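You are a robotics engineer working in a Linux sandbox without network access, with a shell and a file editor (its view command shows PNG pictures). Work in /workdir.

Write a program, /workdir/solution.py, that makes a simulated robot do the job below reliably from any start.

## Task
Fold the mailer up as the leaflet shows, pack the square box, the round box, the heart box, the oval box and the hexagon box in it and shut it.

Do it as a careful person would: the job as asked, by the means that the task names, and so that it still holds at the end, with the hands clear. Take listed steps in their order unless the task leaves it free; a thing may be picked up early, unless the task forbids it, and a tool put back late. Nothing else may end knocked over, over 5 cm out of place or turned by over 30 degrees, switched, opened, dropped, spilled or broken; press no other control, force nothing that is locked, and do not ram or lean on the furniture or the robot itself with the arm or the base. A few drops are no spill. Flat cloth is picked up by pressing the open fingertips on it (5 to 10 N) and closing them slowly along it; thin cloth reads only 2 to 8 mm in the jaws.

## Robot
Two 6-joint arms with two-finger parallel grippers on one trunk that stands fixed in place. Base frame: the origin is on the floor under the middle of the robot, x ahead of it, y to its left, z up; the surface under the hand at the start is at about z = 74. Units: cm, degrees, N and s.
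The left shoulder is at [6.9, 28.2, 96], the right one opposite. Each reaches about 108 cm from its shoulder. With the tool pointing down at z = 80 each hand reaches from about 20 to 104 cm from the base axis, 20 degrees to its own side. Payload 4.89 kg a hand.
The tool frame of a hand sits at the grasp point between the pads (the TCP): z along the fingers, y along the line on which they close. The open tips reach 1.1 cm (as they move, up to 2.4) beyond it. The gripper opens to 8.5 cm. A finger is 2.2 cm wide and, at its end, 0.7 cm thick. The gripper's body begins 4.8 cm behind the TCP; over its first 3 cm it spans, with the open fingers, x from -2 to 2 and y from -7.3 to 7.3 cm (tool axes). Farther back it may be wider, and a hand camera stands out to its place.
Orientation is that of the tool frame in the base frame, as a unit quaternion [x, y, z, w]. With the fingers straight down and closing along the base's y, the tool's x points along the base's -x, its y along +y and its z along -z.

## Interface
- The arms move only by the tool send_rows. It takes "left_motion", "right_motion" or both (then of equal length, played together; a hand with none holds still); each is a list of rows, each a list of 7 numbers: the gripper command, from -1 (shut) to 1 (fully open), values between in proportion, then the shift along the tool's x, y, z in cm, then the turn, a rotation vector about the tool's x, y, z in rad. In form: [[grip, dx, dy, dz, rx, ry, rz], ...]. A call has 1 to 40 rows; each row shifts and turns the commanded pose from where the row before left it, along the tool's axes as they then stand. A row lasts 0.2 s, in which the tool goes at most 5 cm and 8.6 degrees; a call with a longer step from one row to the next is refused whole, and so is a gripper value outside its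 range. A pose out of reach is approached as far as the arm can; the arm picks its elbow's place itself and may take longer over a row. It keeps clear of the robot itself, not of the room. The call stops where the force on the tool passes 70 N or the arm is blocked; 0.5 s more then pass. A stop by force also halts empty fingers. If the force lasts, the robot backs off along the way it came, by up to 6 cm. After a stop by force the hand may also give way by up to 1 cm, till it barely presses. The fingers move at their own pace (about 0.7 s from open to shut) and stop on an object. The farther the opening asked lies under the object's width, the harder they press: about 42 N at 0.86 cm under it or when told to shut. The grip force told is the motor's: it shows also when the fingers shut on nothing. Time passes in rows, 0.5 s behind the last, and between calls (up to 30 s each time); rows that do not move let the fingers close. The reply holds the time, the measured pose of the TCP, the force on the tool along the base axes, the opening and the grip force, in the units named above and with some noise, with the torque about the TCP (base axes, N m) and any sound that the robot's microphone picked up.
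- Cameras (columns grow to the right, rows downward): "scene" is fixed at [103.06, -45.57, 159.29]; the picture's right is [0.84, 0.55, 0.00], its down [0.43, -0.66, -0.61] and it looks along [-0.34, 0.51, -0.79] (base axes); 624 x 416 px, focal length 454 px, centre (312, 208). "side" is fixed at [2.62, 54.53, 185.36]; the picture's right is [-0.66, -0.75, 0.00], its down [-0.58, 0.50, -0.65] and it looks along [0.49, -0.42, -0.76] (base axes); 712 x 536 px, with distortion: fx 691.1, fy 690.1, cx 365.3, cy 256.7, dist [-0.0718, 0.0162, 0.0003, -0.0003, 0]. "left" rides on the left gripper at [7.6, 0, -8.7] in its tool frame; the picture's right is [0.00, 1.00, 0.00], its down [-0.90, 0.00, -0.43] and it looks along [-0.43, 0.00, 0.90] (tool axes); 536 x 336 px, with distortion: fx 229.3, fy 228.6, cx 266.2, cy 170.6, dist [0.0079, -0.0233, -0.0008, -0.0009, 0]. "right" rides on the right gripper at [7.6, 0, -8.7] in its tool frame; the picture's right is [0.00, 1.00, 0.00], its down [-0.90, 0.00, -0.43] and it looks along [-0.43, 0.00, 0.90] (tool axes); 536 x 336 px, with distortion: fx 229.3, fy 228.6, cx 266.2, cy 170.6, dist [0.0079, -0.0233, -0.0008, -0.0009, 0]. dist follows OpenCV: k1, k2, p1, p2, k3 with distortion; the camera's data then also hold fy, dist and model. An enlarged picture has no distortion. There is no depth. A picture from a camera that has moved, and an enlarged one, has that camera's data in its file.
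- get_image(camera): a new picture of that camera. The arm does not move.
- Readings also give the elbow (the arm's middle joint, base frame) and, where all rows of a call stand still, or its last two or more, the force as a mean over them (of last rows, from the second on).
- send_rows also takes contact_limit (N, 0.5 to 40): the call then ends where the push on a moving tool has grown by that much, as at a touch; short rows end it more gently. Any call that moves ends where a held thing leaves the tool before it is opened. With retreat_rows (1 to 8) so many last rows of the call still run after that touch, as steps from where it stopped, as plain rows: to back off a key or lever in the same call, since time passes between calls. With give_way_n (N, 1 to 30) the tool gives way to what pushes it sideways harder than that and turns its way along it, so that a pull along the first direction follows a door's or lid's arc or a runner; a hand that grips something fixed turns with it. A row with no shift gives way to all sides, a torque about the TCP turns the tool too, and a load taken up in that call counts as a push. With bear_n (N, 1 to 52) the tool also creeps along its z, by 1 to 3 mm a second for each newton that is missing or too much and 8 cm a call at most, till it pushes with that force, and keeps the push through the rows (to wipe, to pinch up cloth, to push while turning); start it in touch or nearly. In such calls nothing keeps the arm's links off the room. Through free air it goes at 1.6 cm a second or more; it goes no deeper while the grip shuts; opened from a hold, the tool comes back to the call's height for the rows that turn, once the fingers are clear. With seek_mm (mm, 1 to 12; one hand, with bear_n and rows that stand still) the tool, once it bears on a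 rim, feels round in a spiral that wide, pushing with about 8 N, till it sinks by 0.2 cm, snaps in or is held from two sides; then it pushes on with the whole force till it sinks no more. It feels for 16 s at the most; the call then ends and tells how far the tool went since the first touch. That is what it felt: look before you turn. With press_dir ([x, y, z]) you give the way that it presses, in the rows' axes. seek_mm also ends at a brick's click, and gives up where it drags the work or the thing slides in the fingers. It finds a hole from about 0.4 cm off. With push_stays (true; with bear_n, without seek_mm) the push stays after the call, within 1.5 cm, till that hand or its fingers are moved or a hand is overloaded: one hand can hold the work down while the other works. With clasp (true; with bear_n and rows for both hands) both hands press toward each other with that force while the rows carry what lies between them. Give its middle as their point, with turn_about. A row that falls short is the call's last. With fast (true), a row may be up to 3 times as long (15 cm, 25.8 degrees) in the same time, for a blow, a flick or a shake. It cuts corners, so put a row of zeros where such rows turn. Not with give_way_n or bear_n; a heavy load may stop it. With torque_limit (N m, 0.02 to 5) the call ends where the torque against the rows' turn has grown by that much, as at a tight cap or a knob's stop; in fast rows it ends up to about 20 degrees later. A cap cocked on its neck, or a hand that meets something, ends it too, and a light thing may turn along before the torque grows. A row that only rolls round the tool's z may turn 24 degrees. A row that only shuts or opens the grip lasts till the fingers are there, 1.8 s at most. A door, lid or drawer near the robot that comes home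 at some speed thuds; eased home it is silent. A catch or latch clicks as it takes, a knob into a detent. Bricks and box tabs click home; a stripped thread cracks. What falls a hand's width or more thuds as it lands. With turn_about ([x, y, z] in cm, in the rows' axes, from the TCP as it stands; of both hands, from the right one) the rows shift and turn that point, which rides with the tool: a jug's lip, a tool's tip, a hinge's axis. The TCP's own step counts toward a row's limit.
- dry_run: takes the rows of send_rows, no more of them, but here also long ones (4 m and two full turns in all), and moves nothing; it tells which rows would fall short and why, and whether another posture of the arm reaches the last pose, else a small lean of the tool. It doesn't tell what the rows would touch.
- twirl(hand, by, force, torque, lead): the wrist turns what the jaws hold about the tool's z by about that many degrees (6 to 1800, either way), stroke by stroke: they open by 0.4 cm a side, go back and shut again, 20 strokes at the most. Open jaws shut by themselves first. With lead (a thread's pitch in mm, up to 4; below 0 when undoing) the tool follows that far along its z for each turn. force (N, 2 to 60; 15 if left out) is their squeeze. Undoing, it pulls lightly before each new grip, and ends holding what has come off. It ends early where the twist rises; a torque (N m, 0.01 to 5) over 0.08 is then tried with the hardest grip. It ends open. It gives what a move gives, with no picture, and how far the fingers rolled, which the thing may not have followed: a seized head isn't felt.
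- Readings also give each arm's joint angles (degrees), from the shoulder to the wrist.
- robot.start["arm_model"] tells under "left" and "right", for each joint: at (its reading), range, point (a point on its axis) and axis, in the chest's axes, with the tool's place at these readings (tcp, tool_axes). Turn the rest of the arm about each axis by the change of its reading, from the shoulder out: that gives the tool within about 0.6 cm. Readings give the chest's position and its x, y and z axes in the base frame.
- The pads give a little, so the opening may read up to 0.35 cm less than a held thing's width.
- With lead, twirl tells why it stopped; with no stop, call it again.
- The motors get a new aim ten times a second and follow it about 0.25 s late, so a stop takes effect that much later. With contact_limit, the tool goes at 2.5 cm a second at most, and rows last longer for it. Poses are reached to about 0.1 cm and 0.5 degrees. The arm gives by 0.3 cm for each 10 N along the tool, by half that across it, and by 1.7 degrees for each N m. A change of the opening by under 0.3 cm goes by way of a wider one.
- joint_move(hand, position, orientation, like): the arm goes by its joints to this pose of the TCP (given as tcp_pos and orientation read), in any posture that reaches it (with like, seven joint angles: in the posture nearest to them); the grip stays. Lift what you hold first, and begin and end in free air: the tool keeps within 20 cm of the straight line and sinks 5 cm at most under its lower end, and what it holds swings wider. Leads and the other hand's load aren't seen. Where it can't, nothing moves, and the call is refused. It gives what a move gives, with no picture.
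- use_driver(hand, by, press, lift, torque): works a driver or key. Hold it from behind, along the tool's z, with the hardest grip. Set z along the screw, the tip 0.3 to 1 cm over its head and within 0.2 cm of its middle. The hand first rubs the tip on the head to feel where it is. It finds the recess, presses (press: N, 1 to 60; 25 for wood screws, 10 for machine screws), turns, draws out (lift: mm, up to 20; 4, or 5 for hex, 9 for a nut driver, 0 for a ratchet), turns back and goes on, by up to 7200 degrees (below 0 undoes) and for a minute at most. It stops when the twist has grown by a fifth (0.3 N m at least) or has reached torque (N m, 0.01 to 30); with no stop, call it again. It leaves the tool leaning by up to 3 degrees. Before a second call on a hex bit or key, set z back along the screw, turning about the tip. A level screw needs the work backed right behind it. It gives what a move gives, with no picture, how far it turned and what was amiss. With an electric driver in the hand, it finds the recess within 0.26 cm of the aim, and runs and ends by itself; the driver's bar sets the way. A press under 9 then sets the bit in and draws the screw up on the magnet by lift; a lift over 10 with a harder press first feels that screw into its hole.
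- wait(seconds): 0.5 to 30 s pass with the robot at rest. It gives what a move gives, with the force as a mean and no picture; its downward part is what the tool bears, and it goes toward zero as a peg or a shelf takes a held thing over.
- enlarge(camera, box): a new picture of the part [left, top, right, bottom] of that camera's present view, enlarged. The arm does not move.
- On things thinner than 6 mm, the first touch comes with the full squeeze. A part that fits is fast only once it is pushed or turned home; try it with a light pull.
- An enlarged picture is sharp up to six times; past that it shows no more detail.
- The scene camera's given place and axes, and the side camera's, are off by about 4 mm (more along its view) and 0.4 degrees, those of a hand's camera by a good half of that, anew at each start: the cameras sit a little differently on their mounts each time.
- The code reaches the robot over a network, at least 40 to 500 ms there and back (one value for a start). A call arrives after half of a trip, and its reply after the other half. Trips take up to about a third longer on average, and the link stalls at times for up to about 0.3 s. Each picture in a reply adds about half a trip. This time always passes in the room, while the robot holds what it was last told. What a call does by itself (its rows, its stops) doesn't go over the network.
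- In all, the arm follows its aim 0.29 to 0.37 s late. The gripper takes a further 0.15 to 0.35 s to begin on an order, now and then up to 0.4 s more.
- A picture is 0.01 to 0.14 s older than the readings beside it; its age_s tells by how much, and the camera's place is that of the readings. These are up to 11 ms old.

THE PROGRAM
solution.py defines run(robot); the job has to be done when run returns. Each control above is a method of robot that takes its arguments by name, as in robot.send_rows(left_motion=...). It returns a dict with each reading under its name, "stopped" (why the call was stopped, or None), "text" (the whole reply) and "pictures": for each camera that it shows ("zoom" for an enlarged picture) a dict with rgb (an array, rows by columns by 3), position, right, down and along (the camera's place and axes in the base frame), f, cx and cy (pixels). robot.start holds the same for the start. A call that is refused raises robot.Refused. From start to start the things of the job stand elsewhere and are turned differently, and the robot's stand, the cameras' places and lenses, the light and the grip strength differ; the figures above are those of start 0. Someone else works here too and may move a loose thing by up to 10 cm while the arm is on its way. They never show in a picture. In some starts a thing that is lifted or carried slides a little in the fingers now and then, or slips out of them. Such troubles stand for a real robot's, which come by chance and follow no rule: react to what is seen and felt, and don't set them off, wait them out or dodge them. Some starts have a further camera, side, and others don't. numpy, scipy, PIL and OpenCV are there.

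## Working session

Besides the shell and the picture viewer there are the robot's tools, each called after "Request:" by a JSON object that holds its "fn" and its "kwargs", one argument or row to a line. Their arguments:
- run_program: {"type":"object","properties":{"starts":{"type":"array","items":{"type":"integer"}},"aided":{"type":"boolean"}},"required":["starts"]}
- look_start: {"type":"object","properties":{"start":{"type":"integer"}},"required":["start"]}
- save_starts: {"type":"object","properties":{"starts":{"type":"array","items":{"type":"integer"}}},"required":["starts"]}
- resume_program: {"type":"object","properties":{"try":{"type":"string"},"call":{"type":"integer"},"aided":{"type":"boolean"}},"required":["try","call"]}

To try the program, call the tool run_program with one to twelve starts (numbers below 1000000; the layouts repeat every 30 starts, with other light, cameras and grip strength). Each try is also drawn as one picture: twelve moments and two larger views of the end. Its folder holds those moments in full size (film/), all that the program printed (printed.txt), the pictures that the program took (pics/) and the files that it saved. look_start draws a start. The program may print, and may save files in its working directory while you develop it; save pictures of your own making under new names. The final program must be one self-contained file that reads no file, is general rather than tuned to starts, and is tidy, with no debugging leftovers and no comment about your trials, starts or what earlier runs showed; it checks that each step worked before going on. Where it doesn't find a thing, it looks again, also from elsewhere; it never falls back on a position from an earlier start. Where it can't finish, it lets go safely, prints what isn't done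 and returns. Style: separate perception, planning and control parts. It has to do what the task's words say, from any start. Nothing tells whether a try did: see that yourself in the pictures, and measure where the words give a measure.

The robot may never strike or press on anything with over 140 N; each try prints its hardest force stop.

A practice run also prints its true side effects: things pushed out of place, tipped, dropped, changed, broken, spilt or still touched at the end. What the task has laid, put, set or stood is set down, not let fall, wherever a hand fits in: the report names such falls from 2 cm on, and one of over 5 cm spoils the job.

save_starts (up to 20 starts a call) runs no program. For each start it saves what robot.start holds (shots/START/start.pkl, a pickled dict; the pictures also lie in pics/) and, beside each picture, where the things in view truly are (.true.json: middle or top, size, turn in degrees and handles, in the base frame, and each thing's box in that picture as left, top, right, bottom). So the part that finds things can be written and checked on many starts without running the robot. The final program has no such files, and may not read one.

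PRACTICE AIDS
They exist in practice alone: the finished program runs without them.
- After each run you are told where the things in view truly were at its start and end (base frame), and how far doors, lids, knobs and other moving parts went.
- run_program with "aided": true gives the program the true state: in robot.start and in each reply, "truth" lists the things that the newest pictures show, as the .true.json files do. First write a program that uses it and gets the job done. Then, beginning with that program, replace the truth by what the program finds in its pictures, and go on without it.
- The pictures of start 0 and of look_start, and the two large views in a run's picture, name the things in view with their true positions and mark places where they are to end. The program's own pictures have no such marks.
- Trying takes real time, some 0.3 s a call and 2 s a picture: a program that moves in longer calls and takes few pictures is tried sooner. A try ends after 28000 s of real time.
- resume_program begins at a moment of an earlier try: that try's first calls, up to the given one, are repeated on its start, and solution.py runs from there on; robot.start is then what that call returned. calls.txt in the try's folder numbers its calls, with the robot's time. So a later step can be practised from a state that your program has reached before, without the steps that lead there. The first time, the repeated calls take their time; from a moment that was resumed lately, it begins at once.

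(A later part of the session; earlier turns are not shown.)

```bash
cd /workdir; sed -n 1,330p src/e_job.py
```

```text
# =============================================================================
# The job
# =============================================================================

ENDS = {'near': -1, 'far': 1}
SIDES = [end + ' side' for end in ENDS]
EARS = [f'{end} {row} ear' for row in ('front', 'back') for end in ENDS]
WINGS = [end + ' wing' for end in ENDS]
FRONT_LOCKED = {'front wall': 90, 'wall top': 92, 'inner wall': 87}
TOWARD_ROBOT = -X


class Job:
    """The steps of the job, and what is known so far of the things on the table."""

    def __init__(self, robot):
        self.arms = Arms(robot)
        self.hands = {name: Hand(self.arms, name) for name in HANDS}
        self.table = None
        self.frame = None       # of the mailer
        self.angles = {}        # of its creases; 0 if not named
        self.boxes = {}         # x, y and turn of each box
        self.packed = []
        self.held = None        # the grasp, while a box is in a hand

    @property
    def lid_hand(self):
        return self.hands['right' if self.frame.mirrored else 'left']

    @property
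    def front_hand(self):
        return self.hands['left' if self.frame.mirrored else 'right']

    def tool(self, *args, **kwargs):
        return Tool(self.frame, *args, **kwargs)

    def rest_pose(self, hand):
        return Pose(vec(62, 42 * SIDE[hand.name], TABLE + 26), tool_axes(TOWARD_ROBOT), OPEN)

    def withdraw(self, *hands):
        travel_together({hand: self.rest_pose(hand) for hand in hands or self.hands.values()}, height=20)

    # ---- looking ------------------------------------------------------------

    def view_from(self, hand, place, camera=TOWARD_ROBOT):
        hand.travel(within_reach(hand.name, Pose(vec(*place), tool_axes(camera), OPEN)), rest=1)
        return hand.look()

    def overviews(self):
        """Views of the whole table, a few at a time, from ever other places."""
        for x, y, z in ((70, 28, 40), (80, 38, 32), (60, 18, 45)):
            views = []
            for hand in self.hands.values():
                self.withdraw(*(other for other in self.hands.values() if other is not hand))
                views += [self.view_from(hand, (x, across * SIDE[hand.name], TABLE + z)) for across in (y, y - 24)]
            yield views

    def note_boxes(self, views, least=0.6):
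        for name in BOXES:
            score, box = max((find_box(view, name, self.table) for view in views), key=lambda found: found[0])
            known = self.boxes.get(name)
            if score > least and (known is None or np.linalg.norm(box[:2] - known[:2]) > 1.5):
                self.boxes[name] = box

    def survey(self):
        views = []
        for more in self.overviews():
            views += more
            self.table = TableMap(views)
            self.frame = self.table.find_mailer({})
            if self.frame is not None:
                self.note_boxes(views, 0.45)
                if len(self.boxes) == len(BOXES):
                    break
        if self.frame is None:
            raise Failure('the mailer is not to be seen')
        self.frame = fit_mailer(views, self.frame, {})[0]
        self.table.mark_leaflet(self.frame)
        for hand in self.hands.values():
            hand.table = self.table
        self.calibrate()

    def calibrate(self):
        """Learn how the hand cameras sit from views of the flat blank from several sides."""
        middle, views = self.frame.world(BLANK_MIDDLE), []
        for hand in reversed(self.hands.values()):
            side = SIDE[hand.name]
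            for camera, offset in (((-1, 0), (1, 0, 24)), ((0, side), (-2, 6 * side, 22)),
                                   ((-1, side), (-2, 12 * side, 18))):
                views.append(self.view_from(hand, middle + offset, camera))
            self.withdraw(hand)
        self.frame, _, share = fit_mailer(views, self.frame, {}, calibrate=True)
        if share < 0.8:
            for hand in self.hands.values():
                hand.camera.mount[:] = 0
            raise Hitch('the mailer is not where it was')

    def look_pose(self, hand, shy=0):
        """From here a hand sees the mailer; with `shy`, from farther out, beside the other hand."""
        y, camera = (-5 - shy, -Y) if hand is self.front_hand else (21 + shy / 2, Y)
        return within_reach(hand.name, self.tool(camera).at((0, y, 19), OPEN))

    def fit(self, views, hinges=()):
        """Update the mailer's frame and these hinges; False if it isn't where it was."""
        angles = dict(self.angles)
        for name in hinges:
            angles[name] = hinge_angle(views, self.frame, angles, name)
        frame, angles, share = fit_mailer(views, self.frame, angles, hinges)
        if share < 0.55:
            return False
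        self.frame, self.angles = frame, angles
        return True

    def inspect(self, hinges=()):
        """Look at the mailer with both hands, and search for it if it has gone."""
        searches = self.overviews()
        while True:
            hands = self.front_hand, self.lid_hand
            travel_together({hand: self.look_pose(hand) for hand in hands})
            views = [hand.look() for hand in hands]
            if self.fit(views, hinges):
                self.note_boxes(views)
                return
            views = next(searches, None)
            if views is None:
                raise Failure('the mailer is not to be seen')
            self.withdraw()
            frame = TableMap(views).find_mailer(self.angles) or self.frame
            self.frame = fit_mailer(views, frame, self.angles)[0]
            self.note_boxes(views)

    def clamp(self, holder, spot, force, lean=25, toward=None):
        """Hold the mailer down with one hand and make sure with the other that it lies as thought."""
        looker = self.lid_hand if holder is self.front_hand else self.front_hand
        looker.travel(self.look_pose(looker, shy=7))
        toward = toward or (0, 1 if holder is self.lid_hand else -1)
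        holder.press(self.tool(toward, lean), spot, force)
        before, view = self.frame, looker.look()
        if not self.fit([view]) or np.any(np.abs(self.frame.pose - before.pose) > (1, 1, 4)):
            raise Hitch('the mailer has moved')
        self.note_boxes([view])
        if self.boxes_near(self.table.paint(panel_polygons(self.frame, self.angles)), 5):
            raise Hitch('a box is in the way')

    # ---- making room --------------------------------------------------------

    def boxes_near(self, area, distance):
        room = self.table.distance(area)
        return [name for name, box in self.boxes.items()
                if name not in self.packed and self.table.read(room, box) < distance]

    def settle(self):
        """Have the mailer lie at the work place, with no box close to it."""
        for _ in range(8):
            goal = work_place(self.table, self.frame)
            miss = goal.pose - self.frame.pose
            in_place = np.all(np.abs(miss) < (0.9, 1.5, 3))
            swept = swept_area(self.table, self.frame, self.frame if in_place else goal)
            final = self.table.paint(panel_polygons(self.frame if in_place else goal, self.angles))
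            crowd = {*self.boxes_near(final, 5.8), *([] if in_place else self.boxes_near(swept, 4.7))}
            if in_place and not crowd:
                return
            for name in sorted(crowd):
                self.move_box(name, swept)
            if not crowd:
                flat = max(self.angles.get(name, 0) for name in SIDES) < 60
                (self.slide_blank if flat else self.slide_tray)(goal)
                self.frame = goal
            self.inspect()
        raise Failure('the mailer does not get to the work place')

    def slide_blank(self, goal):
        """Slide the flat blank over the table, caged between two fingertips."""
        hands = self.front_hand, self.lid_hand
        diagonal = min((-1, 1), key=lambda diagonal: max(
            posture(hand.name, pose).stretch for hand, pose in zip(hands, cage(self.frame, diagonal))))

        def move(frames, z, gap, **options):
            ways = zip(*(cage(frame, diagonal, z, gap) for frame in frames))
            return self.arms.move({hand.name: way for hand, way in zip(hands, ways)}, **options)

        travel_together(dict(zip(hands, cage(self.frame, diagonal, 5, 0.7))))
        if move([self.frame], 0.8, 0.7, step=0.5, touch=7):
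            raise Hitch('something is in the way of the fingers')
        move([self.frame], -0.3, 0.7, step=0.4, rest=1)
        move([self.frame], -0.3, -0.1, step=0.3)
        move(map(goal.at, np.linspace(self.frame.pose, goal.pose, 12)), -0.3, -0.1, step=0.7, swing=2)
        move([goal], -0.1, 0.6, step=0.3)
        move([goal], 8, 0.6)

    def slide_tray(self, goal):
        """Slide the mailer by a side that stands."""
        hand, across = self.front_hand, -1 if self.angles['near side'] > 60 else 1

        def pinch(frame, z, opening=None):
            return Tool(frame, -Y).at((across * (FLOOR_X + 0.15), 0, z), opening)

        hand.travel(pinch(self.frame, 7, 2.5))
        hand.lower(pinch(self.frame, 2.9))
        hand.jaws(SHUT)
        hand.move(*[pinch(goal.at(pose), 2.9) for pose in np.linspace(self.frame.pose, goal.pose, 6)], step=1)
        hand.jaws(1.5)
        hand.move(pinch(goal, 9))

    # ---- folding ------------------------------------------------------------

    def raise_sides(self):
        hand = self.front_hand
        self.clamp(self.lid_hand, (0, 5.5), 40)
        for name, outward in zip(SIDES, (-X, X)):
            if self.angles.get(name, 0) < 70:
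                hinge = FLOOR_X * outward
                if self.angles.get(name, 0) < 15:
                    pry(hand, self.tool(TOWARD_ROBOT, 8, -Y, lead=-outward), hinge + 2 * Y, outward, 4.1, 14, 42)
                else:
                    hand.travel(self.tool(TOWARD_ROBOT, lead=-outward).at(hinge + 4.8 * outward + 0.5 * Z, SHUT))
                fold(hand, self.tool(TOWARD_ROBOT, 30, -Y, lead=-outward), hinge, outward, 4.1, 160, 8)
                self.angles[name] = 88
                self.angles.update({name.replace('side', row + ' ear'): -20 for row in ('front', 'back')})
        self.inspect(SIDES + EARS)
        if min(self.angles[name] for name in SIDES) < 70:
            raise Hitch('a side does not stand')

    def fold_ear(self, hand, across, along):
        """Swing the ear at one corner round its upright crease."""
        tool, hinge = self.tool(along * Y, 15), vec(9.65 * across, 6.85 * along, 1.9)

        def at(angle, offset=0):
            length = vec(-across * sind(angle), along * cosd(angle), 0)
            normal = vec(across * cosd(angle), along * sind(angle), 0)
            contact = np.r_[-np.clip(3 * tool.direction(normal)[:2], -1, 1) * (FINGER, 0.85), TIP]
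            return tool.at(hinge + 3.7 * length + 0.15 * normal + offset, SHUT, contact)

        hand.travel(at(-55, 4 * Z))
        hand.lower(at(-55))
        hand.move(*map(at, np.linspace(-50, 140, 20)), step=1, rest=20)
        hand.move(*map(at, np.linspace(140, 65, 5)), at(65, 7 * Z), step=1.5)

    def fold_ears(self):
        for row, along, hand, holder, spot, force in (
                ('front', -1, self.front_hand, self.lid_hand, (0, 3), 25),
                ('back', 1, self.lid_hand, self.front_hand, (0, -3), 25)):
            names = {f'{end} {row} ear': across for end, across in ENDS.items()}
            if min(self.angles.get(name, 0) for name in names) < 55:
                self.clamp(holder, spot, force)
            for name, across in names.items():
                if self.angles.get(name, 0) < 55:
                    self.fold_ear(hand, across, along)
                    self.angles[name] = 80
        self.inspect(SIDES + EARS)
        if min(self.angles[name] for name in EARS) < 55:
            raise Hitch('an ear is not folded in')

    def crease_inner_wall(self):
        """Break the double crease while the front wall still lies flat, so that it rolls over later."""
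        hand = self.front_hand
        self.clamp(self.lid_hand, (0, -8.3), 40, lean=35)
        pry(hand, self.tool(-Y, 2, lead=Y), ROLL_Y * Y, -Y, 4.3, 16, 48)

        def at(r, z, lean):
            return self.tool(-Y, lean, lead=Y).at((0, ROLL_Y - r, z))

        hand.move(at(4.2, 0.15, 3), at(3.8, 0.3, 8), at(3, 0.9, 20), at(2, 1.8, 25), at(0.7, 2.9, 25),
                  step=0.5, rest=10)
        hand.move(at(2.2, 2.2, 20), at(5, 2, 0), at(5, 9, 0), step=1.5)
        self.angles.update({'wall top': 20, 'inner wall': 20})

    def straighten_sides(self):
        hand = self.front_hand
        for outward in (-X, X):
            tool = self.tool(TOWARD_ROBOT, 30, -Y, lead=-outward)
            outside, inside = (tool.at(reach * outward + (0, -1, 2.8), SHUT) for reach in (11, 9))
            hand.travel(outside)
            hand.move(inside, step=0.5, rest=4)
            hand.move(outside)

    def raise_front_wall(self):
        hand = self.front_hand

        def at(r, z, lean):
            return self.tool(-Y, lean, lead=Y).at((0, -FLOOR_Y - r, z), SHUT)

        def round_foot(angle, r):
            return at(r * cosd(angle), r * sind(angle), 25)

        def round_top(angle):
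            return at(0.15 * cosd(angle) - 3.1 * sind(angle), 4.25 + 3.1 * cosd(angle) + 0.15 * sind(angle),
                      25 - angle / 6)

        hand.travel(at(9.45, 1, 0))
        hand.move(at(7.2, 1.1, 25), round_foot(20, 7), round_foot(35, 6.9), step=0.5)
        hand.move(*[round_foot(angle, 6.9) for angle in (45, 60, 75)], round_foot(89, 7), step=0.7, rest=2)
        hand.move(*map(round_top, (15, 30, 45, 60, 70)), step=0.7, rest=15)
        hand.move(round_top(30), round_foot(75, 7.3), round_foot(55, 9), round_foot(50, 14), step=1.5)
        self.angles.update({'front wall': 50, 'wall top': 50, 'inner wall': 50})

    def roll_front_wall(self):
        """Come down astride the wall and pinch it, which brings its tabs over their slots."""
        hand = self.front_hand

        def astride(y, z, lean, opening, toward=-Y):
            tool = self.tool(TOWARD_ROBOT, lean, toward)
            return tool.at((-4.5, y, z), opening, vec(0, -tool.direction(Y)[1].round() * opening / 2,
                                                      tip_length(opening)))

        hand.move(astride(-16, 9, 45, 3.2), astride(-14, 4.2, 45, 3.2), rest=2)
        for y, z, lean in ((-10, 4.2, 45), (-7.5, 3.7, 45), (-7.4, 3.4, 30), (-7.35, 3, 15), (-7.35, 2.3, 0)):
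            hand.move(astride(y, z, lean, 3.2), step=0.6, swing=4, rest=2)
        hand.move(astride(-7.7, 2.3, 0, 3.2))
        hand.jaws(2.5)
        hand.move(astride(-7.35, 1.2, 10, 2.5, TOWARD_ROBOT), step=0.4, rest=2)
        hand.move(astride(-7.35, 1.1, 10, 1.6, TOWARD_ROBOT)._replace(opening=None))
        hand.jaws(SHUT)
        hand.move(astride(-7.35, 1.1, 10, 0.95, TOWARD_ROBOT)._replace(opening=None), rest=2)
        if not 0.6 < hand.pose.opening < 1.4:
            raise Hitch('the front wall is not rolled over')

    def lock_front_wall(self):
        """Press on the rolled wall and ease the pinch, so that the tabs click home."""
        pincher, presser, tool = self.front_hand, self.lid_hand, self.tool(Y, 35)
        self.arms.clicks = 0
        presser.travel(tool.at((6, -6.6, 5.5), SHUT), rest=2)
        for z in (3.0, 2.5, 2.0):
            presser.move(tool.at((6, -6.6, z)), step=0.5, rest=2)
            if presser.force[2] > 42:
                break
        for opening in (0.7, 2.2):
            pincher.move(Pose(opening=opening), rest=2)
```

```bash
cd /workdir; sed -n 330,620p src/e_job.py; cat dev/shim.py
```

```text
            pincher.move(Pose(opening=opening), rest=2)
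        for hand in (pincher, presser):
            self.arms.resync(hand.name)
            hand.move(raised(hand.aim, 9))

    def fold_front(self):
        if not self.angles.get('inner wall'):
            self.crease_inner_wall()
            self.lid_hand.press(self.tool(Y, 25), (0, 3.5), 30)
        else:
            self.clamp(self.lid_hand, (0, 3.5), 30)
        self.straighten_sides()
        self.raise_front_wall()
        self.roll_front_wall()
        self.lock_front_wall()
        if self.arms.clicks < 2:
            raise Hitch('the tabs have not clicked home')
        self.angles.update(FRONT_LOCKED)
        self.angles.update({name: 90 for name in SIDES + [end + ' front ear' for end in ENDS]})
        self.inspect()

    def fold_tuck(self):
        """Fold the wings and the flap.  The flap is left a little short: its spring holds the lid shut."""
        hand = self.lid_hand
        self.clamp(self.front_hand, (0, 14), 40, lean=30)
        for name, outward in zip(WINGS, (-X, X)):
            if self.angles.get(name, 0) < 87:
                hinge = LID_X * outward + 17.5 * Y
                if self.angles.get(name, 0) < 15:
                    pry(hand, self.tool(TOWARD_ROBOT, 8, Y, lead=-outward), hinge, outward, TUCK, 14, 45)
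                else:
                    hand.travel(self.tool(TOWARD_ROBOT, lead=-outward).at(hinge + 4 * outward + 0.5 * Z, SHUT))
                fold(hand, self.tool(TOWARD_ROBOT, 30, Y, lead=-outward), hinge + 2 * Y, outward, TUCK, 170, 8)
                self.angles[name] = 95
        if self.angles.get('flap', 0) < 15:
            pry(hand, self.tool(Y, 2, lead=-Y), FLAP_Y * Y, Y, TUCK, 17, 48)
            fold(hand, self.tool(Y, 3, lead=-Y), FLAP_Y * Y, Y, TUCK, 138, 4)
            self.angles['flap'] = 82
        self.inspect(WINGS + ['flap'])
        if min(self.angles[name] for name in WINGS + ['flap']) < 60:
            raise Hitch('the wings and the flap do not stand')

    # ---- packing ------------------------------------------------------------

    def obstacles(self, name):
        others = {other: box for other, box in self.boxes.items() if other != name}
        return Obstacles(self.table, self.frame, self.angles, others)

    def search_box(self, name):
        self.boxes.pop(name, None)
        for views in self.overviews():
            self.note_boxes(views, 0.45)
            if name in self.boxes:
                self.withdraw()
                return
        raise Failure(f'the {name} is not to be seen')

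    def plan_move(self, name, keep_clear=None):
        """A grasp, the pose at which to let go and whether that is in the mailer.

        A box that cannot go straight into its cell is parked first, as is one that is only in the way.
        """
        box, obstacles = self.boxes[name], self.obstacles(name)
        if keep_clear is None:
            for grasp in ranked_grasps(name, box, obstacles, (0, -10, 10, -20, 20)):
                goal = cell_pose(grasp, name, self.frame, obstacles)
                if goal is not None:
                    return grasp, goal, True
            keep_clear = self.table.paint(panel_polygons(self.frame, self.angles))
        others = {other: box for other, box in self.boxes.items() if other != name}
        skews = (0, -20, 20, -40, 40) if BOXES[name].period > 1 else (0,)
        for leans, skews in (((0, -12, 12, -24, 24), (0,)), ((-50, -42, -30, 0, 30, 42, 50), skews)):
            for grasp in ranked_grasps(name, box, obstacles, leans, skews)[:12]:
                goal = parking_pose(grasp, self.table, keep_clear, others, obstacles)
                if goal is not None:
                    return grasp, goal, False
        raise Failure(f'no grasp of the {name} is within reach')

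    def approach(self, name, keep_clear):
        """Hover over a box until it is seen just where the grasp expects it; returns the plan."""
        if name not in self.boxes:
            self.search_box(name)
        for _ in range(4):
            expected = self.boxes[name]
            hand = self.hover(self.plan_move(name, keep_clear)[0], OPEN)
            score, box = find_box(hand.look(), name, self.table)
            if score > 0.7 and np.linalg.norm(box[:2] - expected[:2]) < 2:
                self.boxes[name] = box
                return self.plan_move(name, keep_clear)
            if score < 0.7:
                score, box = find_box(self.view_from(hand, (*expected[:2], TABLE + 24)), name, self.table)
            if score > 0.5:
                self.boxes[name] = box
            else:
                self.search_box(name)
        raise Hitch(f'the {name} is not seen clearly')

    def hover(self, grasp, opening):
        hand = self.hands[grasp.hand]
        self.clear_way(hand)
        pose = Pose(grasp.pose.place - 7 * grasp.pose.axes[:, 2], grasp.pose.axes, opening)
        hand.travel(pose, height=9 if np.linalg.norm(pose.place - hand.aim.place) > 3 else 0, rest=1)
        return hand

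    def clear_way(self, hand):
        other, = (other for other in self.hands.values() if other is not hand)
        if np.linalg.norm(other.aim.place - self.rest_pose(other).place) > 1:
            self.withdraw(other)

    def move_box(self, name, keep_clear=None):
        """Take a box to its cell, or else to a free spot; True if it went to its cell."""
        grasp, goal, packing = self.approach(name, keep_clear)
        hand = self.hover(grasp, grasp.pose.opening)
        hand.move(grasp.pose._replace(place=grasp.pose.place - 4 * grasp.pose.axes[:, 2]))
        hand.lower(grasp.pose)
        hand.jaws(SHUT)
        width = hand.pose.opening
        if not grasp.width - 0.8 < width < grasp.width + 1.3:
            raise Hitch(f'the {name} is not in the jaws')
        self.held = grasp
        self.carry(hand, raised(goal, 5.4)._replace(opening=SHUT))
        if packing:
            if not self.fit([hand.look()]):
                raise Hitch('the mailer has moved')
            goal = cell_pose(grasp, name, self.frame, self.obstacles(name)) or goal
            hand.move(raised(goal, 5.4)._replace(opening=SHUT), step=1)
        self.set_down(hand, goal, width)
        shift = goal.axes @ grasp.pose.axes.T
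        place = goal.place + shift @ (Frame(*grasp.box).origin - grasp.pose.place)
        self.boxes[name] = vec(*place[:2], grasp.box[2] + heading(shift[:, 0]))
        return packing

    def carry(self, hand, goal):
        start = hand.aim._replace(place=vec(*hand.aim.place[:2], goal.place[2]))
        way = route(hand.name, start, goal, 0, self.table)
        if hand.move(start, step=1.5) or hand.move(*way, step=3, rest=1) or hand.pose.opening < 2:
            self.held = None
            raise Hitch('the box has slipped out of the fingers')

    def set_down(self, hand, goal, width):
        hand.move(raised(goal, -0.4)._replace(opening=None), step=0.3, touch=4)
        if hand.pose.place[2] > goal.place[2] + 1.4:
            raise Hitch('the box does not go all the way down')
        hand.jaws(width + 0.9)
        self.held = None
        hand.move(raised(hand.aim, 7), step=1.5)

    def pack_box(self, name):
        for _ in range(3):
            if self.move_box(name):
                break
        else:
            raise Failure(f'the {name} cannot be brought within reach of the mailer')
        hand = min(self.hands.values(), key=lambda hand: np.linalg.norm(hand.aim.place - self.frame.origin))
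        view = self.view_from(hand, self.frame.world((3, 2, 22)))
        if not self.fit([view]):
            raise Hitch('the mailer has moved')
        score, box = find_box(view, name, self.table, CARD)
        if score < 0.5 or np.linalg.norm(self.frame.local([*box[:2], 0])[:2] - CELLS[name][:2]) > 1.0:
            raise Hitch(f'the {name} does not stand in its place')
        self.boxes[name] = box
        self.packed.append(name)

    # ---- shutting -----------------------------------------------------------

    def raise_back_wall(self):
        """Lift the lid by its near wing until the back wall stands, and let the crease set."""
        hand = self.lid_hand
        self.clamp(self.front_hand, FREE_CELL, 40, lean=30, toward=(0.4, -1))

        def pinch(y, z, lean, opening=None):
            axes = turn(X, -lean) @ turn(Y, 5) @ tool_axes(-Y)
            x, _, along = (self.frame.axes @ axes).T
            return Pose(self.frame.world((-8.5, y, z)) - (TIP - 1) * along, np.c_[x, np.cross(along, x), along], opening)

        def lifted(wall, lid):
            y = FLOOR_Y + WALL * cosd(wall) + 3.63 * cosd(lid) - 2.25 * sind(lid)
            z = CARD / 2 + WALL * sind(wall) + 3.63 * sind(lid) + 2.25 * cosd(lid)
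            return pinch(y, z, 43 - lid)

        hand.travel(pinch(18, 10, 43, 2.5))
        hand.move(pinch(16.6, 6.5, 43))
        hand.lower(pinch(14.9, 2.4, 43))
        hand.jaws(SHUT)
        if not 0.1 < hand.pose.opening < 0.7:
            raise Hitch('the wing is not in the jaws')
        self.angles['back wall'] = 44
        hand.move(*[lifted(angle, 0.62 * angle) for angle in np.arange(8, 97, 8)], step=0.5, swing=4, rest=40)
        hand.move(*[lifted(angle, 58) for angle in (80, 65, 50)], step=1, rest=2)
        hand.jaws(2.5)
        hand.pause(0.5)
        self.arms.resync(hand.name)
        self.front_hand.travel(self.look_pose(self.front_hand, shy=7))
        hand.move(*[Pose(hand.aim.place + self.frame.axes @ offset) for offset in ((0, -2.5, 4), (-6, 0, 14))])
        hand.travel(self.tool(TOWARD_ROBOT).at((-14, 18, 26), SHUT), height=20)

    def shut_lid(self):
        """Push the lid over.  A fingertip on the front wall holds the mailer and guides the flap in."""
        guide, hand = self.front_hand, self.lid_hand
        guide_tool, tool = self.tool(-Y, 12, lead=Y), self.tool(Y, 35, lead=-Y)
        if not self.fit([guide.look()], ['back wall']):
            raise Hitch('the mailer has moved')
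        guide_tool, tool = self.tool(-Y, 12, lead=Y), self.tool(Y, 35, lead=-Y)
        guide.travel(guide_tool.at((0, -6.3, 5.6), SHUT))
        guide.trim()
        guide.move(guide_tool.at((0, -6.3, 4.1)), step=0.5, rest=2)

        def behind(foot, r, angle, gap=0.15):
            point = (0, FLOOR_Y + r * cosd(angle) + gap * sind(angle), foot + r * sind(angle) - gap * cosd(angle))
            return tool.at(point, SHUT)

        def on_wall(angle, r=9.5):
            return behind(CARD / 2, WALL + r, angle)

        def on_lid(angle, gap=0.15):
            return behind(CARD / 2 + WALL, 9.5, angle, gap)

        hand.travel(tool.at((0, 27, 22), SHUT), height=20)
        hand.move(on_wall(25, 13), rest=2)
        hand.move(on_wall(36, 12.5), on_wall(50, 11.5), *map(on_wall, (65, 78, 90)),
                  *map(on_lid, range(98, 151, 8)), step=1, rest=2)
        for angle in (156, 161, 165, 169):
            hand.move(on_lid(angle), step=0.7, rest=2)
        guide.move(guide_tool.at((0, -6.3, 4.9)), guide_tool.at((0, -7.5, 5)), guide_tool.at((0, -14, 10)), step=1.5)
        hand.move(*map(on_lid, (173, 177, 180)), on_lid(180, -0.2), step=0.4, rest=2)
        self.arms.robot.wait(seconds=30)
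        hand.move(on_lid(175), on_lid(165), step=0.3, rest=2)
        hand.move(tool.at((0, 12, 22)), step=2)
        self.angles.update({'back wall': 87, 'lid': 89, 'flap': 89})

    # ---- the whole ----------------------------------------------------------

    def steps(self):
        yield 'find the things', self.survey
        yield 'bring the mailer to the work place', self.settle
        yield 'raise the sides', self.raise_sides
        yield 'fold the ears in', self.fold_ears
        yield 'fold the front wall over', self.fold_front
        yield 'fold the wings and the flap', self.fold_tuck
        for name in BOXES:
            yield f'pack the {name}', partial(self.pack_box, name)
        yield 'raise the back wall', self.raise_back_wall
        yield 'shut the lid', self.shut_lid

    def let_go(self):
        """Put down what is held, and lift both hands out of the work."""
        for hand in self.hands.values():
            self.arms.resync(hand.name)
            if self.held is not None and self.held.hand == hand.name:
                self.carry(hand, raised(self.held.pose, 5.4)._replace(opening=SHUT))
                self.set_down(hand, self.held.pose, self.held.width)
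            elif hand.aim.opening == SHUT and hand.pose.opening > 0.1:
                hand.jaws(hand.pose.opening + 1.5)
            hand.move(raised(hand.aim, max(0, TABLE + 13 - hand.aim.place[2])), step=1.5)

    def persist(self, step, tries=4):
        for attempt in range(tries):
            try:
                if attempt:
                    self.let_go()
                    if step != self.survey:
                        self.inspect()
                        if step != self.settle and len(self.packed) == 0:
                            self.settle()
                return step()
            except Hitch as hitch:
                print(f'{hitch}; trying again')
                trouble = hitch
        raise Failure(trouble)


def run(robot):
    job = Job(robot)
    steps = list(job.steps())
    try:
        while steps:
            job.persist(steps[0][1])
            steps.pop(0)
    except (Failure, robot.Refused) as failure:
        print(f'Stopped: {failure}.  Not done: {", ".join(title for title, _ in steps)}.')
        job.let_go()
    job.withdraw()


# ---------------- dev shim ----------------
import pickle, base64, zlib, time, traceback, builtins, copy
np.set_printoptions(precision=2, suppress=True, linewidth=220)
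class DEV: n=0; truth=None; log=None; job=None; rows=[]; looks=[]; stage=''; t=0
def log(*a): builtins.print(*a, file=DEV.log, flush=True)
def say(*a): builtins.print(*a); log(*a)
def print(*a): say(f'  !! [{DEV.n}]', *a)
def short(n): return ''.join(w[0] for w in n.split()[1:])
def tstate(T):
    j=DEV.job; out=' '.join(sorted(short(t['name'])+'='+str(round(t['now'])) for t in T if 'now' in t))
    for t in T:
        if t['name']=='mailer' and j.frame is not None:
            out+=f" dM={np.array(t['centre'][:2])-j.frame.pose[:2]} {(t['yaw']-j.frame.pose[2]+90)%180-90:.1f}"
    return out
class Spy:
    def __init__(s,r): s.r=r; s.start=r.start; s.Refused=r.Refused
    def __getattr__(s,k):
        def f(**kw):
            DEV.n+=1; r=getattr(s.r,k)(**kw); DEV.t=r.get('t',DEV.t)
            if r.get('truth'): DEV.truth=r['truth']
            if k=='get_image':
                DEV.pic=r['pictures'][kw['camera']]
            if k=='send_rows':
                j=DEV.job; fr=j.frame or Frame(0,0,0)
                msg=[l[:240] for l in r['text'].split('\n') if not l.startswith(('left_','right_','t:','chest','left joints allow','right joints allow'))]
                for h in HANDS:
                    if h+'_motion' in kw:
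                        p=vec(*r[h+'_tcp_pos']); log(f"[{DEV.n}] {r['t']:.0f} {h[0]}{len(kw[h+'_motion'])} p={fr.local(p)} e={(p-j.arms.aims[h].place)@fr.axes} F={vec(*r[h+'_wrist_force'])@fr.axes} o={r[h+'_opening']}",*msg)
                if msg and not all(('held thing' in m or 'click' in m or 'contact_limit' in m or 'touch' in m) for m in msg): builtins.print(f'  [{DEV.n}]',*msg)
                DEV.rows.append((DEV.n,DEV.stage,DEV.buf)); DEV.buf=[]
            return r
        return f
DEV.buf=[]
_row=Arms._row
def row(s,h,p): DEV.buf.append((h,tuple(p))); return _row(s,h,p)
Arms._row=row
_look=Hand.look
def look(s):
    v=_look(s); j=DEV.job; p=dict(DEV.pic); p['rgb']=cv2.imencode('.png',np.asarray(p['rgb']))[1].tobytes(); v.n=DEV.n
    DEV.looks.append(dict(n=DEV.n,stage=DEV.stage,hand=s.name,pic=p,open=s.pose.opening>8.2,truth=DEV.truth,mount=s.camera.mount.copy(),gain=s.camera.gain,
        frame=None if j.frame is None else (j.frame.pose.copy(),j.frame.mirrored),angles=dict(j.angles)))
    v.truth=DEV.truth or []
    return v
Hand.look=look
_fm=fit_mailer
def fit_mailer(views,frame,angles,free=(),**kw):
    f,a,q=_fm(views,frame,angles,free,**kw); j=DEV.job; old=j.frame; j.frame=f
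    T=list({t['name']:t for v in views for t in v.truth}.values())
    log(f'   FIT {[v.n for v in views]} q={q:.2f} {f.pose} d={f.pose-frame.pose}',{k:round(float(a[k])) for k in free},'|',tstate(T)); j.frame=old
    return f,a,q
_fb=find_box
def find_box(view,name,*a):
    r=_fb(view,name,*a); t={t['name']:t for t in view.truth}.get(name)
    if r[1] is not None and r[0]>.4: log(f'   BOX {view.n} {name} {r[0]:.2f} {r[1]}',*([r[1][:2]-t['centre'][:2],round((r[1][2]-t['yaw'])%BOXES[name].period),t['tilt']] if t else []))
    return r
def save(name):
    j=DEV.job; r,rd=j.arms.robot,j.arms.reading; j.arms.robot=j.arms.reading=None
    def plain(o):
        if isinstance(o,(Pose,Grasp)): return ('#'+type(o).__name__,[plain(x) for x in o])
        if isinstance(o,Frame): return ('#Frame',[*o.pose,o.mirrored])
        return o
    st=dict(n=DEV.n,aims={h:plain(a) for h,a in j.arms.aims.items()},cams={h:(x.camera.gain,x.camera.mount) for h,x in j.hands.items()},
        job={k:plain(v) for k,v in j.__dict__.items() if k not in('arms','hands','table')},
        table=None if j.table is None else dict(top=j.table.top,edge=j.table.edge,leaflet=j.table.leaflet_distance==0))
    j.arms.robot,j.arms.reading=r,rd
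    pickle.dump(st,open(f'ck_{name}.pkl','wb'))
def load(j,st):
    def full(o):
        if isinstance(o,tuple) and o and isinstance(o[0],str) and o[0][0]=='#': return globals()[o[0][1:]](*[full(x) for x in o[1]])
        return o
    DEV.n=st['n']; j.arms.aims={h:full(a) for h,a in st['aims'].items()}
    j.__dict__.update({k:full(v) for k,v in st['job'].items()})
    t=TableMap.__new__(TableMap); t.xy=np.stack(np.indices(t.SIZE),-1)*t.CELL+t.CORNER; t.top=st['table']['top']; t.edge=st['table']['edge']; t.leaflet_distance=t.distance(st['table']['leaflet']); j.table=t
    for h,x in j.hands.items(): x.camera.gain,x.camera.mount=st['cams'][h]; x.table=t
def run(robot):
    DEV.log=open('log.txt','w'); spy=Spy(robot); job=DEV.job=Job(spy); steps=list(job.steps()); i0=0; t0=time.process_time()
    if STATE: load(job,pickle.loads(zlib.decompress(base64.b64decode(STATE)))); i0=FROM
    try:
        for i,(title,step) in list(enumerate(steps))[i0:]:
            save(i); DEV.stage=title; log(f'==== {i} {title} (call {DEV.n})')
            job.persist(step,**({'tries':TRIES} if TRIES else {}))
            if VERBOSE or i==len(steps)-1: say(f'{i} {title}: call {DEV.n} t={DEV.t:.0f}',tstate(DEV.truth or []))
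            if i==UNTIL: save(i+1); break
        else: job.withdraw()
    except Exception as e:
        say('FAILED in',DEV.stage,'call',DEV.n,repr(e) if isinstance(e,Failure) else traceback.format_exc()[-900:])
    finally:
        pickle.dump(dict(rows=DEV.rows,looks=DEV.looks),open('dev.pkl','wb')); say('cpu',round(time.process_time()-t0),'t',DEV.t)
```

```bash
cd /workdir; for s in 0; do echo == $s; grep -n "====" runs/047_start$s/log.txt; tail -45 runs/047_start$s/log.txt | cut -c1-260; done; cat tb.py
```

```text
== 0
1:==== 0 find the things (call 0)
34:==== 1 bring the mailer to the work place (call 24)
103:==== 2 raise the sides (call 73)
142:==== 3 fold the ears in (call 106)
182:==== 4 fold the front wall over (call 140)
245:==== 5 fold the wings and the flap (call 197)
295:==== 6 pack the square box (call 244)
[216] 513 l40 p=[-7.13 20.14  3.39] e=[0.03 0.09 0.21] F=[-0.83 -1.4   3.1 ] o=0.03
[217] 515 l3 p=[-7.13 20.14  3.39] e=[0.03 0.09 0.21] F=[-1.58 -2.18  2.5 ] o=0.03
[218] 517 l8 p=[-12.13  20.08   7.77] e=[-0.05  0.04  0.03] F=[-0.77  0.76  1.2 ] o=0.03
[219] 520 l10 p=[13.97 17.13  7.41] e=[ 0.17  0.04 -0.06] F=[0.59 0.12 0.2 ] o=0.03
[220] 522 l8 p=[13.8  17.1   3.47] e=[ 0.    0.01 -0.  ] F=[-0.28  0.35  0.6 ] o=0.03
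[221] 524 l5 p=[13.87 17.15  2.4 ] e=[0.07 0.06 0.13] F=[0.75 1.28 2.7 ] o=0.03
[222] 526 l3 p=[13.87 17.15  2.4 ] e=[0.07 0.06 0.24] F=[ 0.24 -0.15  4.  ] o=0.03
[223] 527 l5 p=[13.14 17.17  2.42] e=[0.34 0.08 0.26] F=[9.2  1.44 3.2 ] o=0.03
[224] 529 l3 p=[13.12 17.18  2.43] e=[0.49 0.09 0.3 ] F=[14.39 -0.84  1.9 ] o=0.03
[225] 531 l9 p=[12.18 17.2   4.66] e=[0.52 0.11 0.41] F=[13.45  0.19  5.6 ] o=0.03
[226] 533 l4 p=[13.58 17.1   2.68] e=[-0.02  0.01  0.01] F=[-0.46 -0.71 -0.1 ] o=0.03
[227] 539 l27 p=[ 7.28 20.07  3.46] e=[0.12 0.02 0.28] F=[0.5  0.52 3.5 ] o=0.03
[228] 548 l40 p=[ 7.28 20.07  3.42] e=[0.12 0.02 0.24] F=[0.54 0.83 2.9 ] o=0.03
[229] 549 l3 p=[ 7.28 20.07  3.42] e=[0.12 0.02 0.24] F=[-1.68  1.18  3.4 ] o=0.03
[230] 551 l8 p=[12.13 19.92  7.72] e=[ 0.05 -0.12 -0.02] F=[ 1.43 -0.    0.  ] o=0.03
[231] 555 l15 p=[-0.   29.96  7.49] e=[-0.    0.19  0.14] F=[-0.03 -0.82 -0.5 ] o=0.03
[232] 558 l8 p=[ 0.05 29.92  3.42] e=[0.05 0.15 0.07] F=[-0.27 -0.16 -0.8 ] o=0.03
[233] 559 l5 p=[ 0.09 29.82  2.41] e=[0.09 0.06 0.26] F=[-1.64  0.98  3.9 ] o=0.03
[234] 561 l5 p=[ 0.1  29.01  2.4 ] e=[0.1  0.24 0.25] F=[-0.75  3.52  3.9 ] o=0.03
[235] 563 l4 p=[ 0.09 28.97  2.39] e=[0.09 0.61 0.24] F=[-1.63 12.02  4.4 ] o=0.03
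[236] 564 l3 p=[ 0.1  28.95  2.39] e=[0.1  0.77 0.23] F=[-0.21 16.92  4.5 ] o=0.03
[237] 567 l9 p=[ 0.1  27.83  4.82] e=[0.1  0.72 0.45] F=[-3.15 16.81 10.5 ] o=0.03
[238] 568 l4 p=[ 0.17 29.64  2.65] e=[0.17 0.08 0.1 ] F=[ 0.02 -0.1  -0.4 ] o=0.03
[239] 573 l19 p=[ 0.09 24.08  4.42] e=[0.09 0.23 0.16] F=[0.97 4.6  1.6 ] o=0.03
[240] 578 l23 p=[ 0.1  24.03  4.38] e=[0.1  0.18 0.12] F=[-0.03  2.55  3.5 ] o=0.03
[241] 580 l8 p=[ 0.23 28.19  7.67] e=[0.23 0.1  0.04] F=[ 0.26 -0.76 -0.6 ] o=0.03
[242] 584 l11 p=[ 0.14 21.09 21.36] e=[ 0.14  0.09 -0.03] F=[ 0.12 -0.08 -0.4 ] o=8.47
[242] 584 r11 p=[-0.23 -4.84 21.35] e=[-0.23  0.16 -0.04] F=[0.62 0.44 0.1 ] o=8.51
   FIT [243, 244] q=0.72 [ 69.85 -10.33 -12.99] d=[-0.16 -0.33 -1.04] {'near wing': 105, 'far wing': 101, 'flap': 74} | fw=89 iw=85 l=0 lf=77 lfe=90 ls=90 rfe=90 rlw=95 wt=94 dM=[0.05 0.23] 1.0
   BOX 243 square box 0.94 [ 95.12 -18.82  89.36] [ 0.02 -0.12] 88 0
5 fold the wings and the flap: call 244 t=584 fw=89 iw=85 l=0 lf=77 lfe=90 ls=90 rfe=90 rlw=95 wt=94 dM=[0.05 0.23] 1.0
==== 6 pack the square box (call 244)
[245] 590 l17 p=[-19.24  49.45  26.01] e=[0.18 0.22 0.01] F=[0.83 0.4  0.5 ] o=8.47
[246] 594 r13 p=[25.19 -3.26 10.03] e=[-0.13  0.14 -0.17] F=[0.1  0.02 0.  ] o=8.51
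   BOX 247 square box 0.97 [ 95.11 -18.68   1.04] [0.01 0.02] 0 0
[248] 596 r5 p=[24.89 -2.72 10.05] e=[-0.21  0.08 -0.15] F=[ 0.04 -0.19  0.7 ] o=6.42
[249] 597 r1 p=[25.42 -2.6   7.16] e=[-0.19  0.07 -0.08] F=[ 0.02 -0.1  -0.3 ] o=6.42
[250] 599 r8 p=[26.07 -2.52  3.2 ] e=[-0.22 -0.02 -0.1 ] F=[-0.47 -0.62 -0.7 ] o=6.42
[251] 602 r1 p=[26.07 -2.52  3.22] e=[-0.22 -0.02 -0.08] F=[0.08 0.53 0.2 ] o=4.03
[252] 603 r4 p=[26.18 -2.52  8.85] e=[-0.1  -0.01 -0.15] F=[-0.61 -0.45  0.1 ] o=4.03
[253] 606 r11 p=[ 5.15 -2.42  8.88] e=[-0.24 -0.02 -0.12] F=[-0.55 -0.74 -0.1 ] o=4.03
   FIT [254] q=0.41 [ 69.25  -9.37 -15.88] d=[-0.6   0.96 -2.89] {} | bw=0 fw=89 iw=85 lfe=90 ls=90 rbe=81 rfe=90 rs=90 wt=94 dM=[ 0.65 -0.73] 3.9
  !! [254] the mailer has moved; trying again
FAILED in pack the square box call 254 Failure(Hitch('the mailer has moved'))
cpu 24 t 606.0
import pickle,glob,sys,time
exec(''.join(open(f).read() for f in('src/a_model.py','src/b_perception.py')))
np.set_printoptions(precision=2,suppress=True,linewidth=200)
def views(d):
    D=pickle.load(open(d+'/dev.pkl','rb')); out=[]
    for L in D['looks']:
        c=Camera(L['hand']); c.gain=L['gain']; c.mount=[x for x in D['looks'] if x['hand']==L['hand']][-1]['mount'].copy(); p=dict(L['pic']); p['rgb']=cv2.imdecode(np.frombuffer(p['rgb'],np.uint8),1)
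        v=View(c,p,L['open']); v.L=L; v.n=L['n']; v.rgb=p['rgb']; v.T={t['name']:t for t in L['truth'] or []}; out.append(v)
    return out
def table(d):
    st=pickle.load(open(sorted(glob.glob(d+'/ck_[1-9]*.pkl'))[0],'rb'))['table']; t=TableMap.__new__(TableMap); t.top=st['top']; t.edge=st['edge']; t.leaflet_distance=t.distance(st['leaflet']); t.xy=np.stack(np.indices(t.SIZE),-1)*t.CELL+t.CORNER; return t
if __name__=='__main__':
  R={}
  for d in sys.argv[1:]:
    tm=table(d)
    for v in views(d):
        for b in BOXES:
            t=time.time(); s,p=find_box(v,b,tm)
            if s>.45:
                if b not in v.T: print('ghost?',d,v.n,b,round(s,2),p); continue
                T=v.T[b]; P=BOXES[b].period; dist=np.linalg.norm(v.pose()[0]-T['centre']); e=turn(Z,-p[2])[:2,:2]@(p[:2]-T['centre'][:2]) if b[2]=='a' and b[0]=='h' else p[:2]-T['centre'][:2]
                R.setdefault((b,dist<24),[]).append([s,*e,(p[2]-T['yaw']+P/2)%P-P/2,time.time()-t])
  for k in sorted(R):
    a=np.array(R[k]); print(k,len(a),'med',np.median(a,0),'p5',np.percentile(a,5,0),'p95',np.percentile(a,95,0))
```

```bash
cd /workdir; for s in 3; do echo == $s; grep -n "====" runs/047_start$s/log.txt; tail -38 runs/047_start$s/log.txt | cut -c1-260; done; echo; tail -22 runs/047_start13/log.txt | cut -c1-300
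```

```text
== 3
1:==== 0 find the things (call 0)
37:==== 1 bring the mailer to the work place (call 24)
72:==== 2 raise the sides (call 48)
112:==== 3 fold the ears in (call 85)
150:==== 4 fold the front wall over (call 118)
211:==== 5 fold the wings and the flap (call 176)
[167] 445 l7 p=[ 6.   -6.03  7.08] e=[0.   0.1  1.49] F=[-5.66  5.54 26.  ] o=0.0
[168] 446 l3 p=[ 6.11 -5.9   6.91] e=[0.11 0.23 1.82] F=[-6.96  4.95 33.1 ] o=0.0
[169] 448 l3 p=[ 6.18 -5.84  6.84] e=[0.18 0.29 2.25] F=[-9.24  8.47 38.8 ] o=0.0
[170] 450 r3 p=[-4.74 -6.93  3.56] e=[ 0.18 -0.05  0.08] F=[ 0.98 -3.31  0.9 ] o=0.98 heard: click, click
[171] 453 r3 p=[-4.68 -6.97  3.48] e=[ 0.24 -0.1  -0.  ] F=[0.5 0.1 0.4] o=2.07
[172] 454 r3 p=[-4.79 -6.68 12.44] e=[-0.11  0.29 -0.04] F=[ 0.99 -1.21 -0.3 ] o=2.2
[173] 456 l3 p=[ 6.02 -6.06 13.54] e=[-0.01  0.06  0.08] F=[ 0.1  0.5 -0.9] o=0.0
[174] 460 l15 p=[-0.04 21.01 21.34] e=[-0.04  0.01 -0.05] F=[-0.1  0.1 -0.8] o=8.49
[174] 460 r15 p=[-0.05 -4.93 21.48] e=[-0.05  0.07  0.09] F=[-0.2  0.  -0.7] o=8.52
   FIT [175, 176] q=0.67 [ 75.71  -8.89 -10.66] d=[  1.47  -1.1  -11.07] {} | fw=89 iw=95 l=0 lfe=90 llw=0 ls=89 rfe=90 rs=89 wt=84 dM=[-0.11  0.09] -0.3
4 fold the front wall over: call 176 t=460 fw=89 iw=95 l=0 lfe=90 llw=0 ls=89 rfe=90 rs=89 wt=84 dM=[-0.11  0.09] -0.3
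==== 5 fold the wings and the flap (call 176)
[177] 464 l4 p=[-0.01 24.52 21.4 ] e=[-0.01  0.02  0.01] F=[-0.16 -0.23 -0.4 ] o=8.49
[178] 466 r8 p=[-0.19 13.82  8.64] e=[-0.19  0.06  0.02] F=[-0.04 -0.31 -0.4 ] o=0.0
[179] 469 r10 p=[-0.19 13.85  3.83] e=[-0.19  0.09 -0.09] F=[-0.17  0.37 -0.3 ] o=0.0
[180] 471 r5 p=[-0.18 13.88  2.84] e=[-0.18  0.12  0.72] F=[ 0.87 -2.48 13.2 ] o=0.0
[181] 473 r3 p=[-0.18 13.87  2.82] e=[-0.19  0.16  1.51] F=[-6.52 -3.77 29.7 ] o=0.0
[182] 474 r3 p=[-0.19 13.86  2.81] e=[-0.08  0.23  1.81] F=[-2.3  -0.74 31.7 ] o=0.0
[183] 476 r3 p=[-0.19 13.85  2.81] e=[-0.03  0.23  2.07] F=[-5.1  -1.57 37.2 ] o=0.0
[184] 478 r3 p=[-0.2  13.85  2.8 ] e=[0.06 0.26 2.14] F=[-2.81 -0.22 39.1 ] o=0.0
   FIT [185] q=0.85 [ 75.73  -8.78 -10.69] d=[ 0.02  0.11 -0.03] {} | bw=0 l=0 lbe=81 lf=1 llw=0 ls=89 rbe=82 rlw=0 rs=89 dM=[-0.13 -0.02] -0.3
   BOX 185 oval box 0.93 [74.65 27.21 34.91] [ 0.05 -0.09] 177 0
[186] 484 l14 p=[-13.95  17.23   7.36] e=[-0.15  0.14 -0.11] F=[ 0.52 -1.12 -0.1 ] o=0.01
[187] 486 l8 p=[-13.94  17.09   3.39] e=[-0.14  0.   -0.08] F=[-0.77 -0.25 -0.4 ] o=0.01
[188] 488 l5 p=[-13.83  17.12   2.43] e=[-0.03  0.03  0.16] F=[-1.96 -1.49  6.8 ] o=0.01
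[189] 490 l5 p=[-13.12  17.14   2.41] e=[-0.32  0.05  0.14] F=[-8.02  1.54 10.  ] o=0.01
[190] 492 l3 p=[-13.1   17.15   2.41] e=[-0.51  0.06 -0.01] F=[-15.25   2.62  10.2 ] o=0.01
[191] 493 l3 p=[-13.08  17.14   2.42] e=[-0.45  0.05 -0.15] F=[-14.74   0.98   4.9 ] o=0.01
[192] 496 l9 p=[-12.26  17.13   4.57] e=[-0.59  0.04 -0.11] F=[-15.49   1.76   5.5 ] o=0.01
[193] 498 l4 p=[-13.75  17.19   2.54] e=[-0.15  0.1  -0.13] F=[-0.22  0.06 -0.5 ] o=0.01
[194] 504 l27 p=[-7.27 20.15  3.14] e=[-0.11  0.1  -0.04] F=[-2.1  -0.19  4.2 ] o=0.01
[195] 513 l40 p=[-7.26 20.14  3.12] e=[-0.1   0.1  -0.06] F=[-1.37  0.25  3.6 ] o=0.01
[196] 514 l3 p=[-7.26 20.14  3.12] e=[-0.1   0.1  -0.06] F=[-0.79 -0.15  2.6 ] o=0.01
[197] 517 l8 p=[-12.19  20.13   7.61] e=[-0.11  0.08 -0.13] F=[-0.34 -0.37  0.1 ] o=0.01
[198] 520 l10 p=[12.38 17.26 11.28] e=[-1.42  0.17  3.81] F=[-0.26 -0.25 -0.5 ] o=0.01 left hand out of reach, approached as far as the arm can: row 9 (row 9: joint 3 at its end (1 is at the shoulder); short by 1.4 cm and 1.0 degrees)
  !! [198] the left hand fell short of its aim; trying again
FAILED in fold the wings and the flap call 198 Failure(Hitch('the left hand fell short of its aim'))
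cpu 18 t 519.9

[85] 209 l10 p=[  7.22 -10.38  10.81] e=[ 0.01 -0.15 -0.11] F=[ 0.09  0.5  -0.2 ] o=0.0
[86] 211 r10 p=[-0.1  24.23 21.11] e=[-0.1  -0.27 -0.28] F=[-0.59 -0.41  0.  ] o=8.55
[87] 213 l6 p=[ 0.04 -3.1   8.55] e=[ 0.04 -0.08 -0.08] F=[-0.1 -0.3 -0.4] o=0.0
[88] 216 l10 p=[ 0.08 -3.23  3.79] e=[ 0.08 -0.21 -0.14] F=[0.29 0.5  0.4 ] o=0.0
[89] 218 l5 p=[ 0.11 -3.23  2.86] e=[ 0.11 -0.21  0.43] F=[-5.57 -1.98 14.5 ] o=0.0
[90] 219 l3 p=[ 0.11 -3.23  2.85] e=[ 0.22 -0.17  0.74] F=[-4.28 -1.36 20.5 ] o=0.0
[91] 220 l3 p=[ 0.09 -3.24  2.85] e=[ 0.29 -0.16  0.87] F=[-2.   -0.23 21.8 ] o=0.0
   FIT [92] q=0.76 [73.46  8.36  0.23] d=[ 0.27 -0.15 -0.59] {} | bw=0 fw=0 iw=0 lbe=-14 lfe=79 ls=82 rfe=82 rs=84 wt=0 dM=[-0.16  0.04] 0.8
[93] 224 r8 p=[-14.07   8.2    8.16] e=[-0.45 -0.2  -0.33] F=[0.1 0.1 0. ] o=0.0
[94] 226 r8 p=[-13.73   8.33   4.37] e=[-0.11 -0.07 -0.12] F=[-0.8  0.4  0.2] o=0.0
[95] 235 r40 p=[-6.3   5.85  3.81] e=[ 0.01  0.06 -0.11] F=[-0.81  1.3   0.  ] o=0.0
[96] 237 r10 p=[-7.31 10.43 10.66] e=[-0.1   0.2  -0.26] F=[-0.1  0.2 -0.3] o=0.0
[97] 240 r8 p=[13.43  8.48  8.13] e=[-0.19  0.08 -0.36] F=[-1.1  0.1 -0.4] o=0.0
[98] 242 r8 p=[13.6   8.47  4.24] e=[-0.02  0.07 -0.25] F=[-0.2 -0.  -0.2] o=0.0
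[99] 251 r40 p=[6.16 5.83 3.64] e=[-0.15  0.04 -0.28] F=[-0.   0.3  0.1] o=0.0
[100] 254 r10 p=[ 7.23 10.28 10.58] e=[ 0.02  0.05 -0.34] F=[-1.1  0.3 -1. ] o=0.0
[101] 256 l9 p=[-0.14 -5.08 21.11] e=[-0.14 -0.08 -0.28] F=[-0.8  0.6 -0.3] o=8.51
[101] 256 r9 p=[ 0.14 21.05 21.17] e=[ 0.14  0.05 -0.22] F=[-0.6  0.4 -0.5] o=8.48
   FIT [102, 103] q=0.91 [73.17  8.43  0.93] d=[-0.3   0.07  0.69] {'near side': 84, 'far side': 82, 'near front ear': 33, 'far front ear': 70, 'near back ear': 75, 'far back ear': 94} | fw=0 iw=0 l=0 lf=0 lfe=79 ls=83 rfe=82 rs=85 wt=0 dM=[0.03 0.07] 0.1
  !! [103] an ear is not folded in; trying again
FAILED in fold the ears in call 103 Failure(Hitch('an ear is not folded in'))
cpu 15 t 256.2
```

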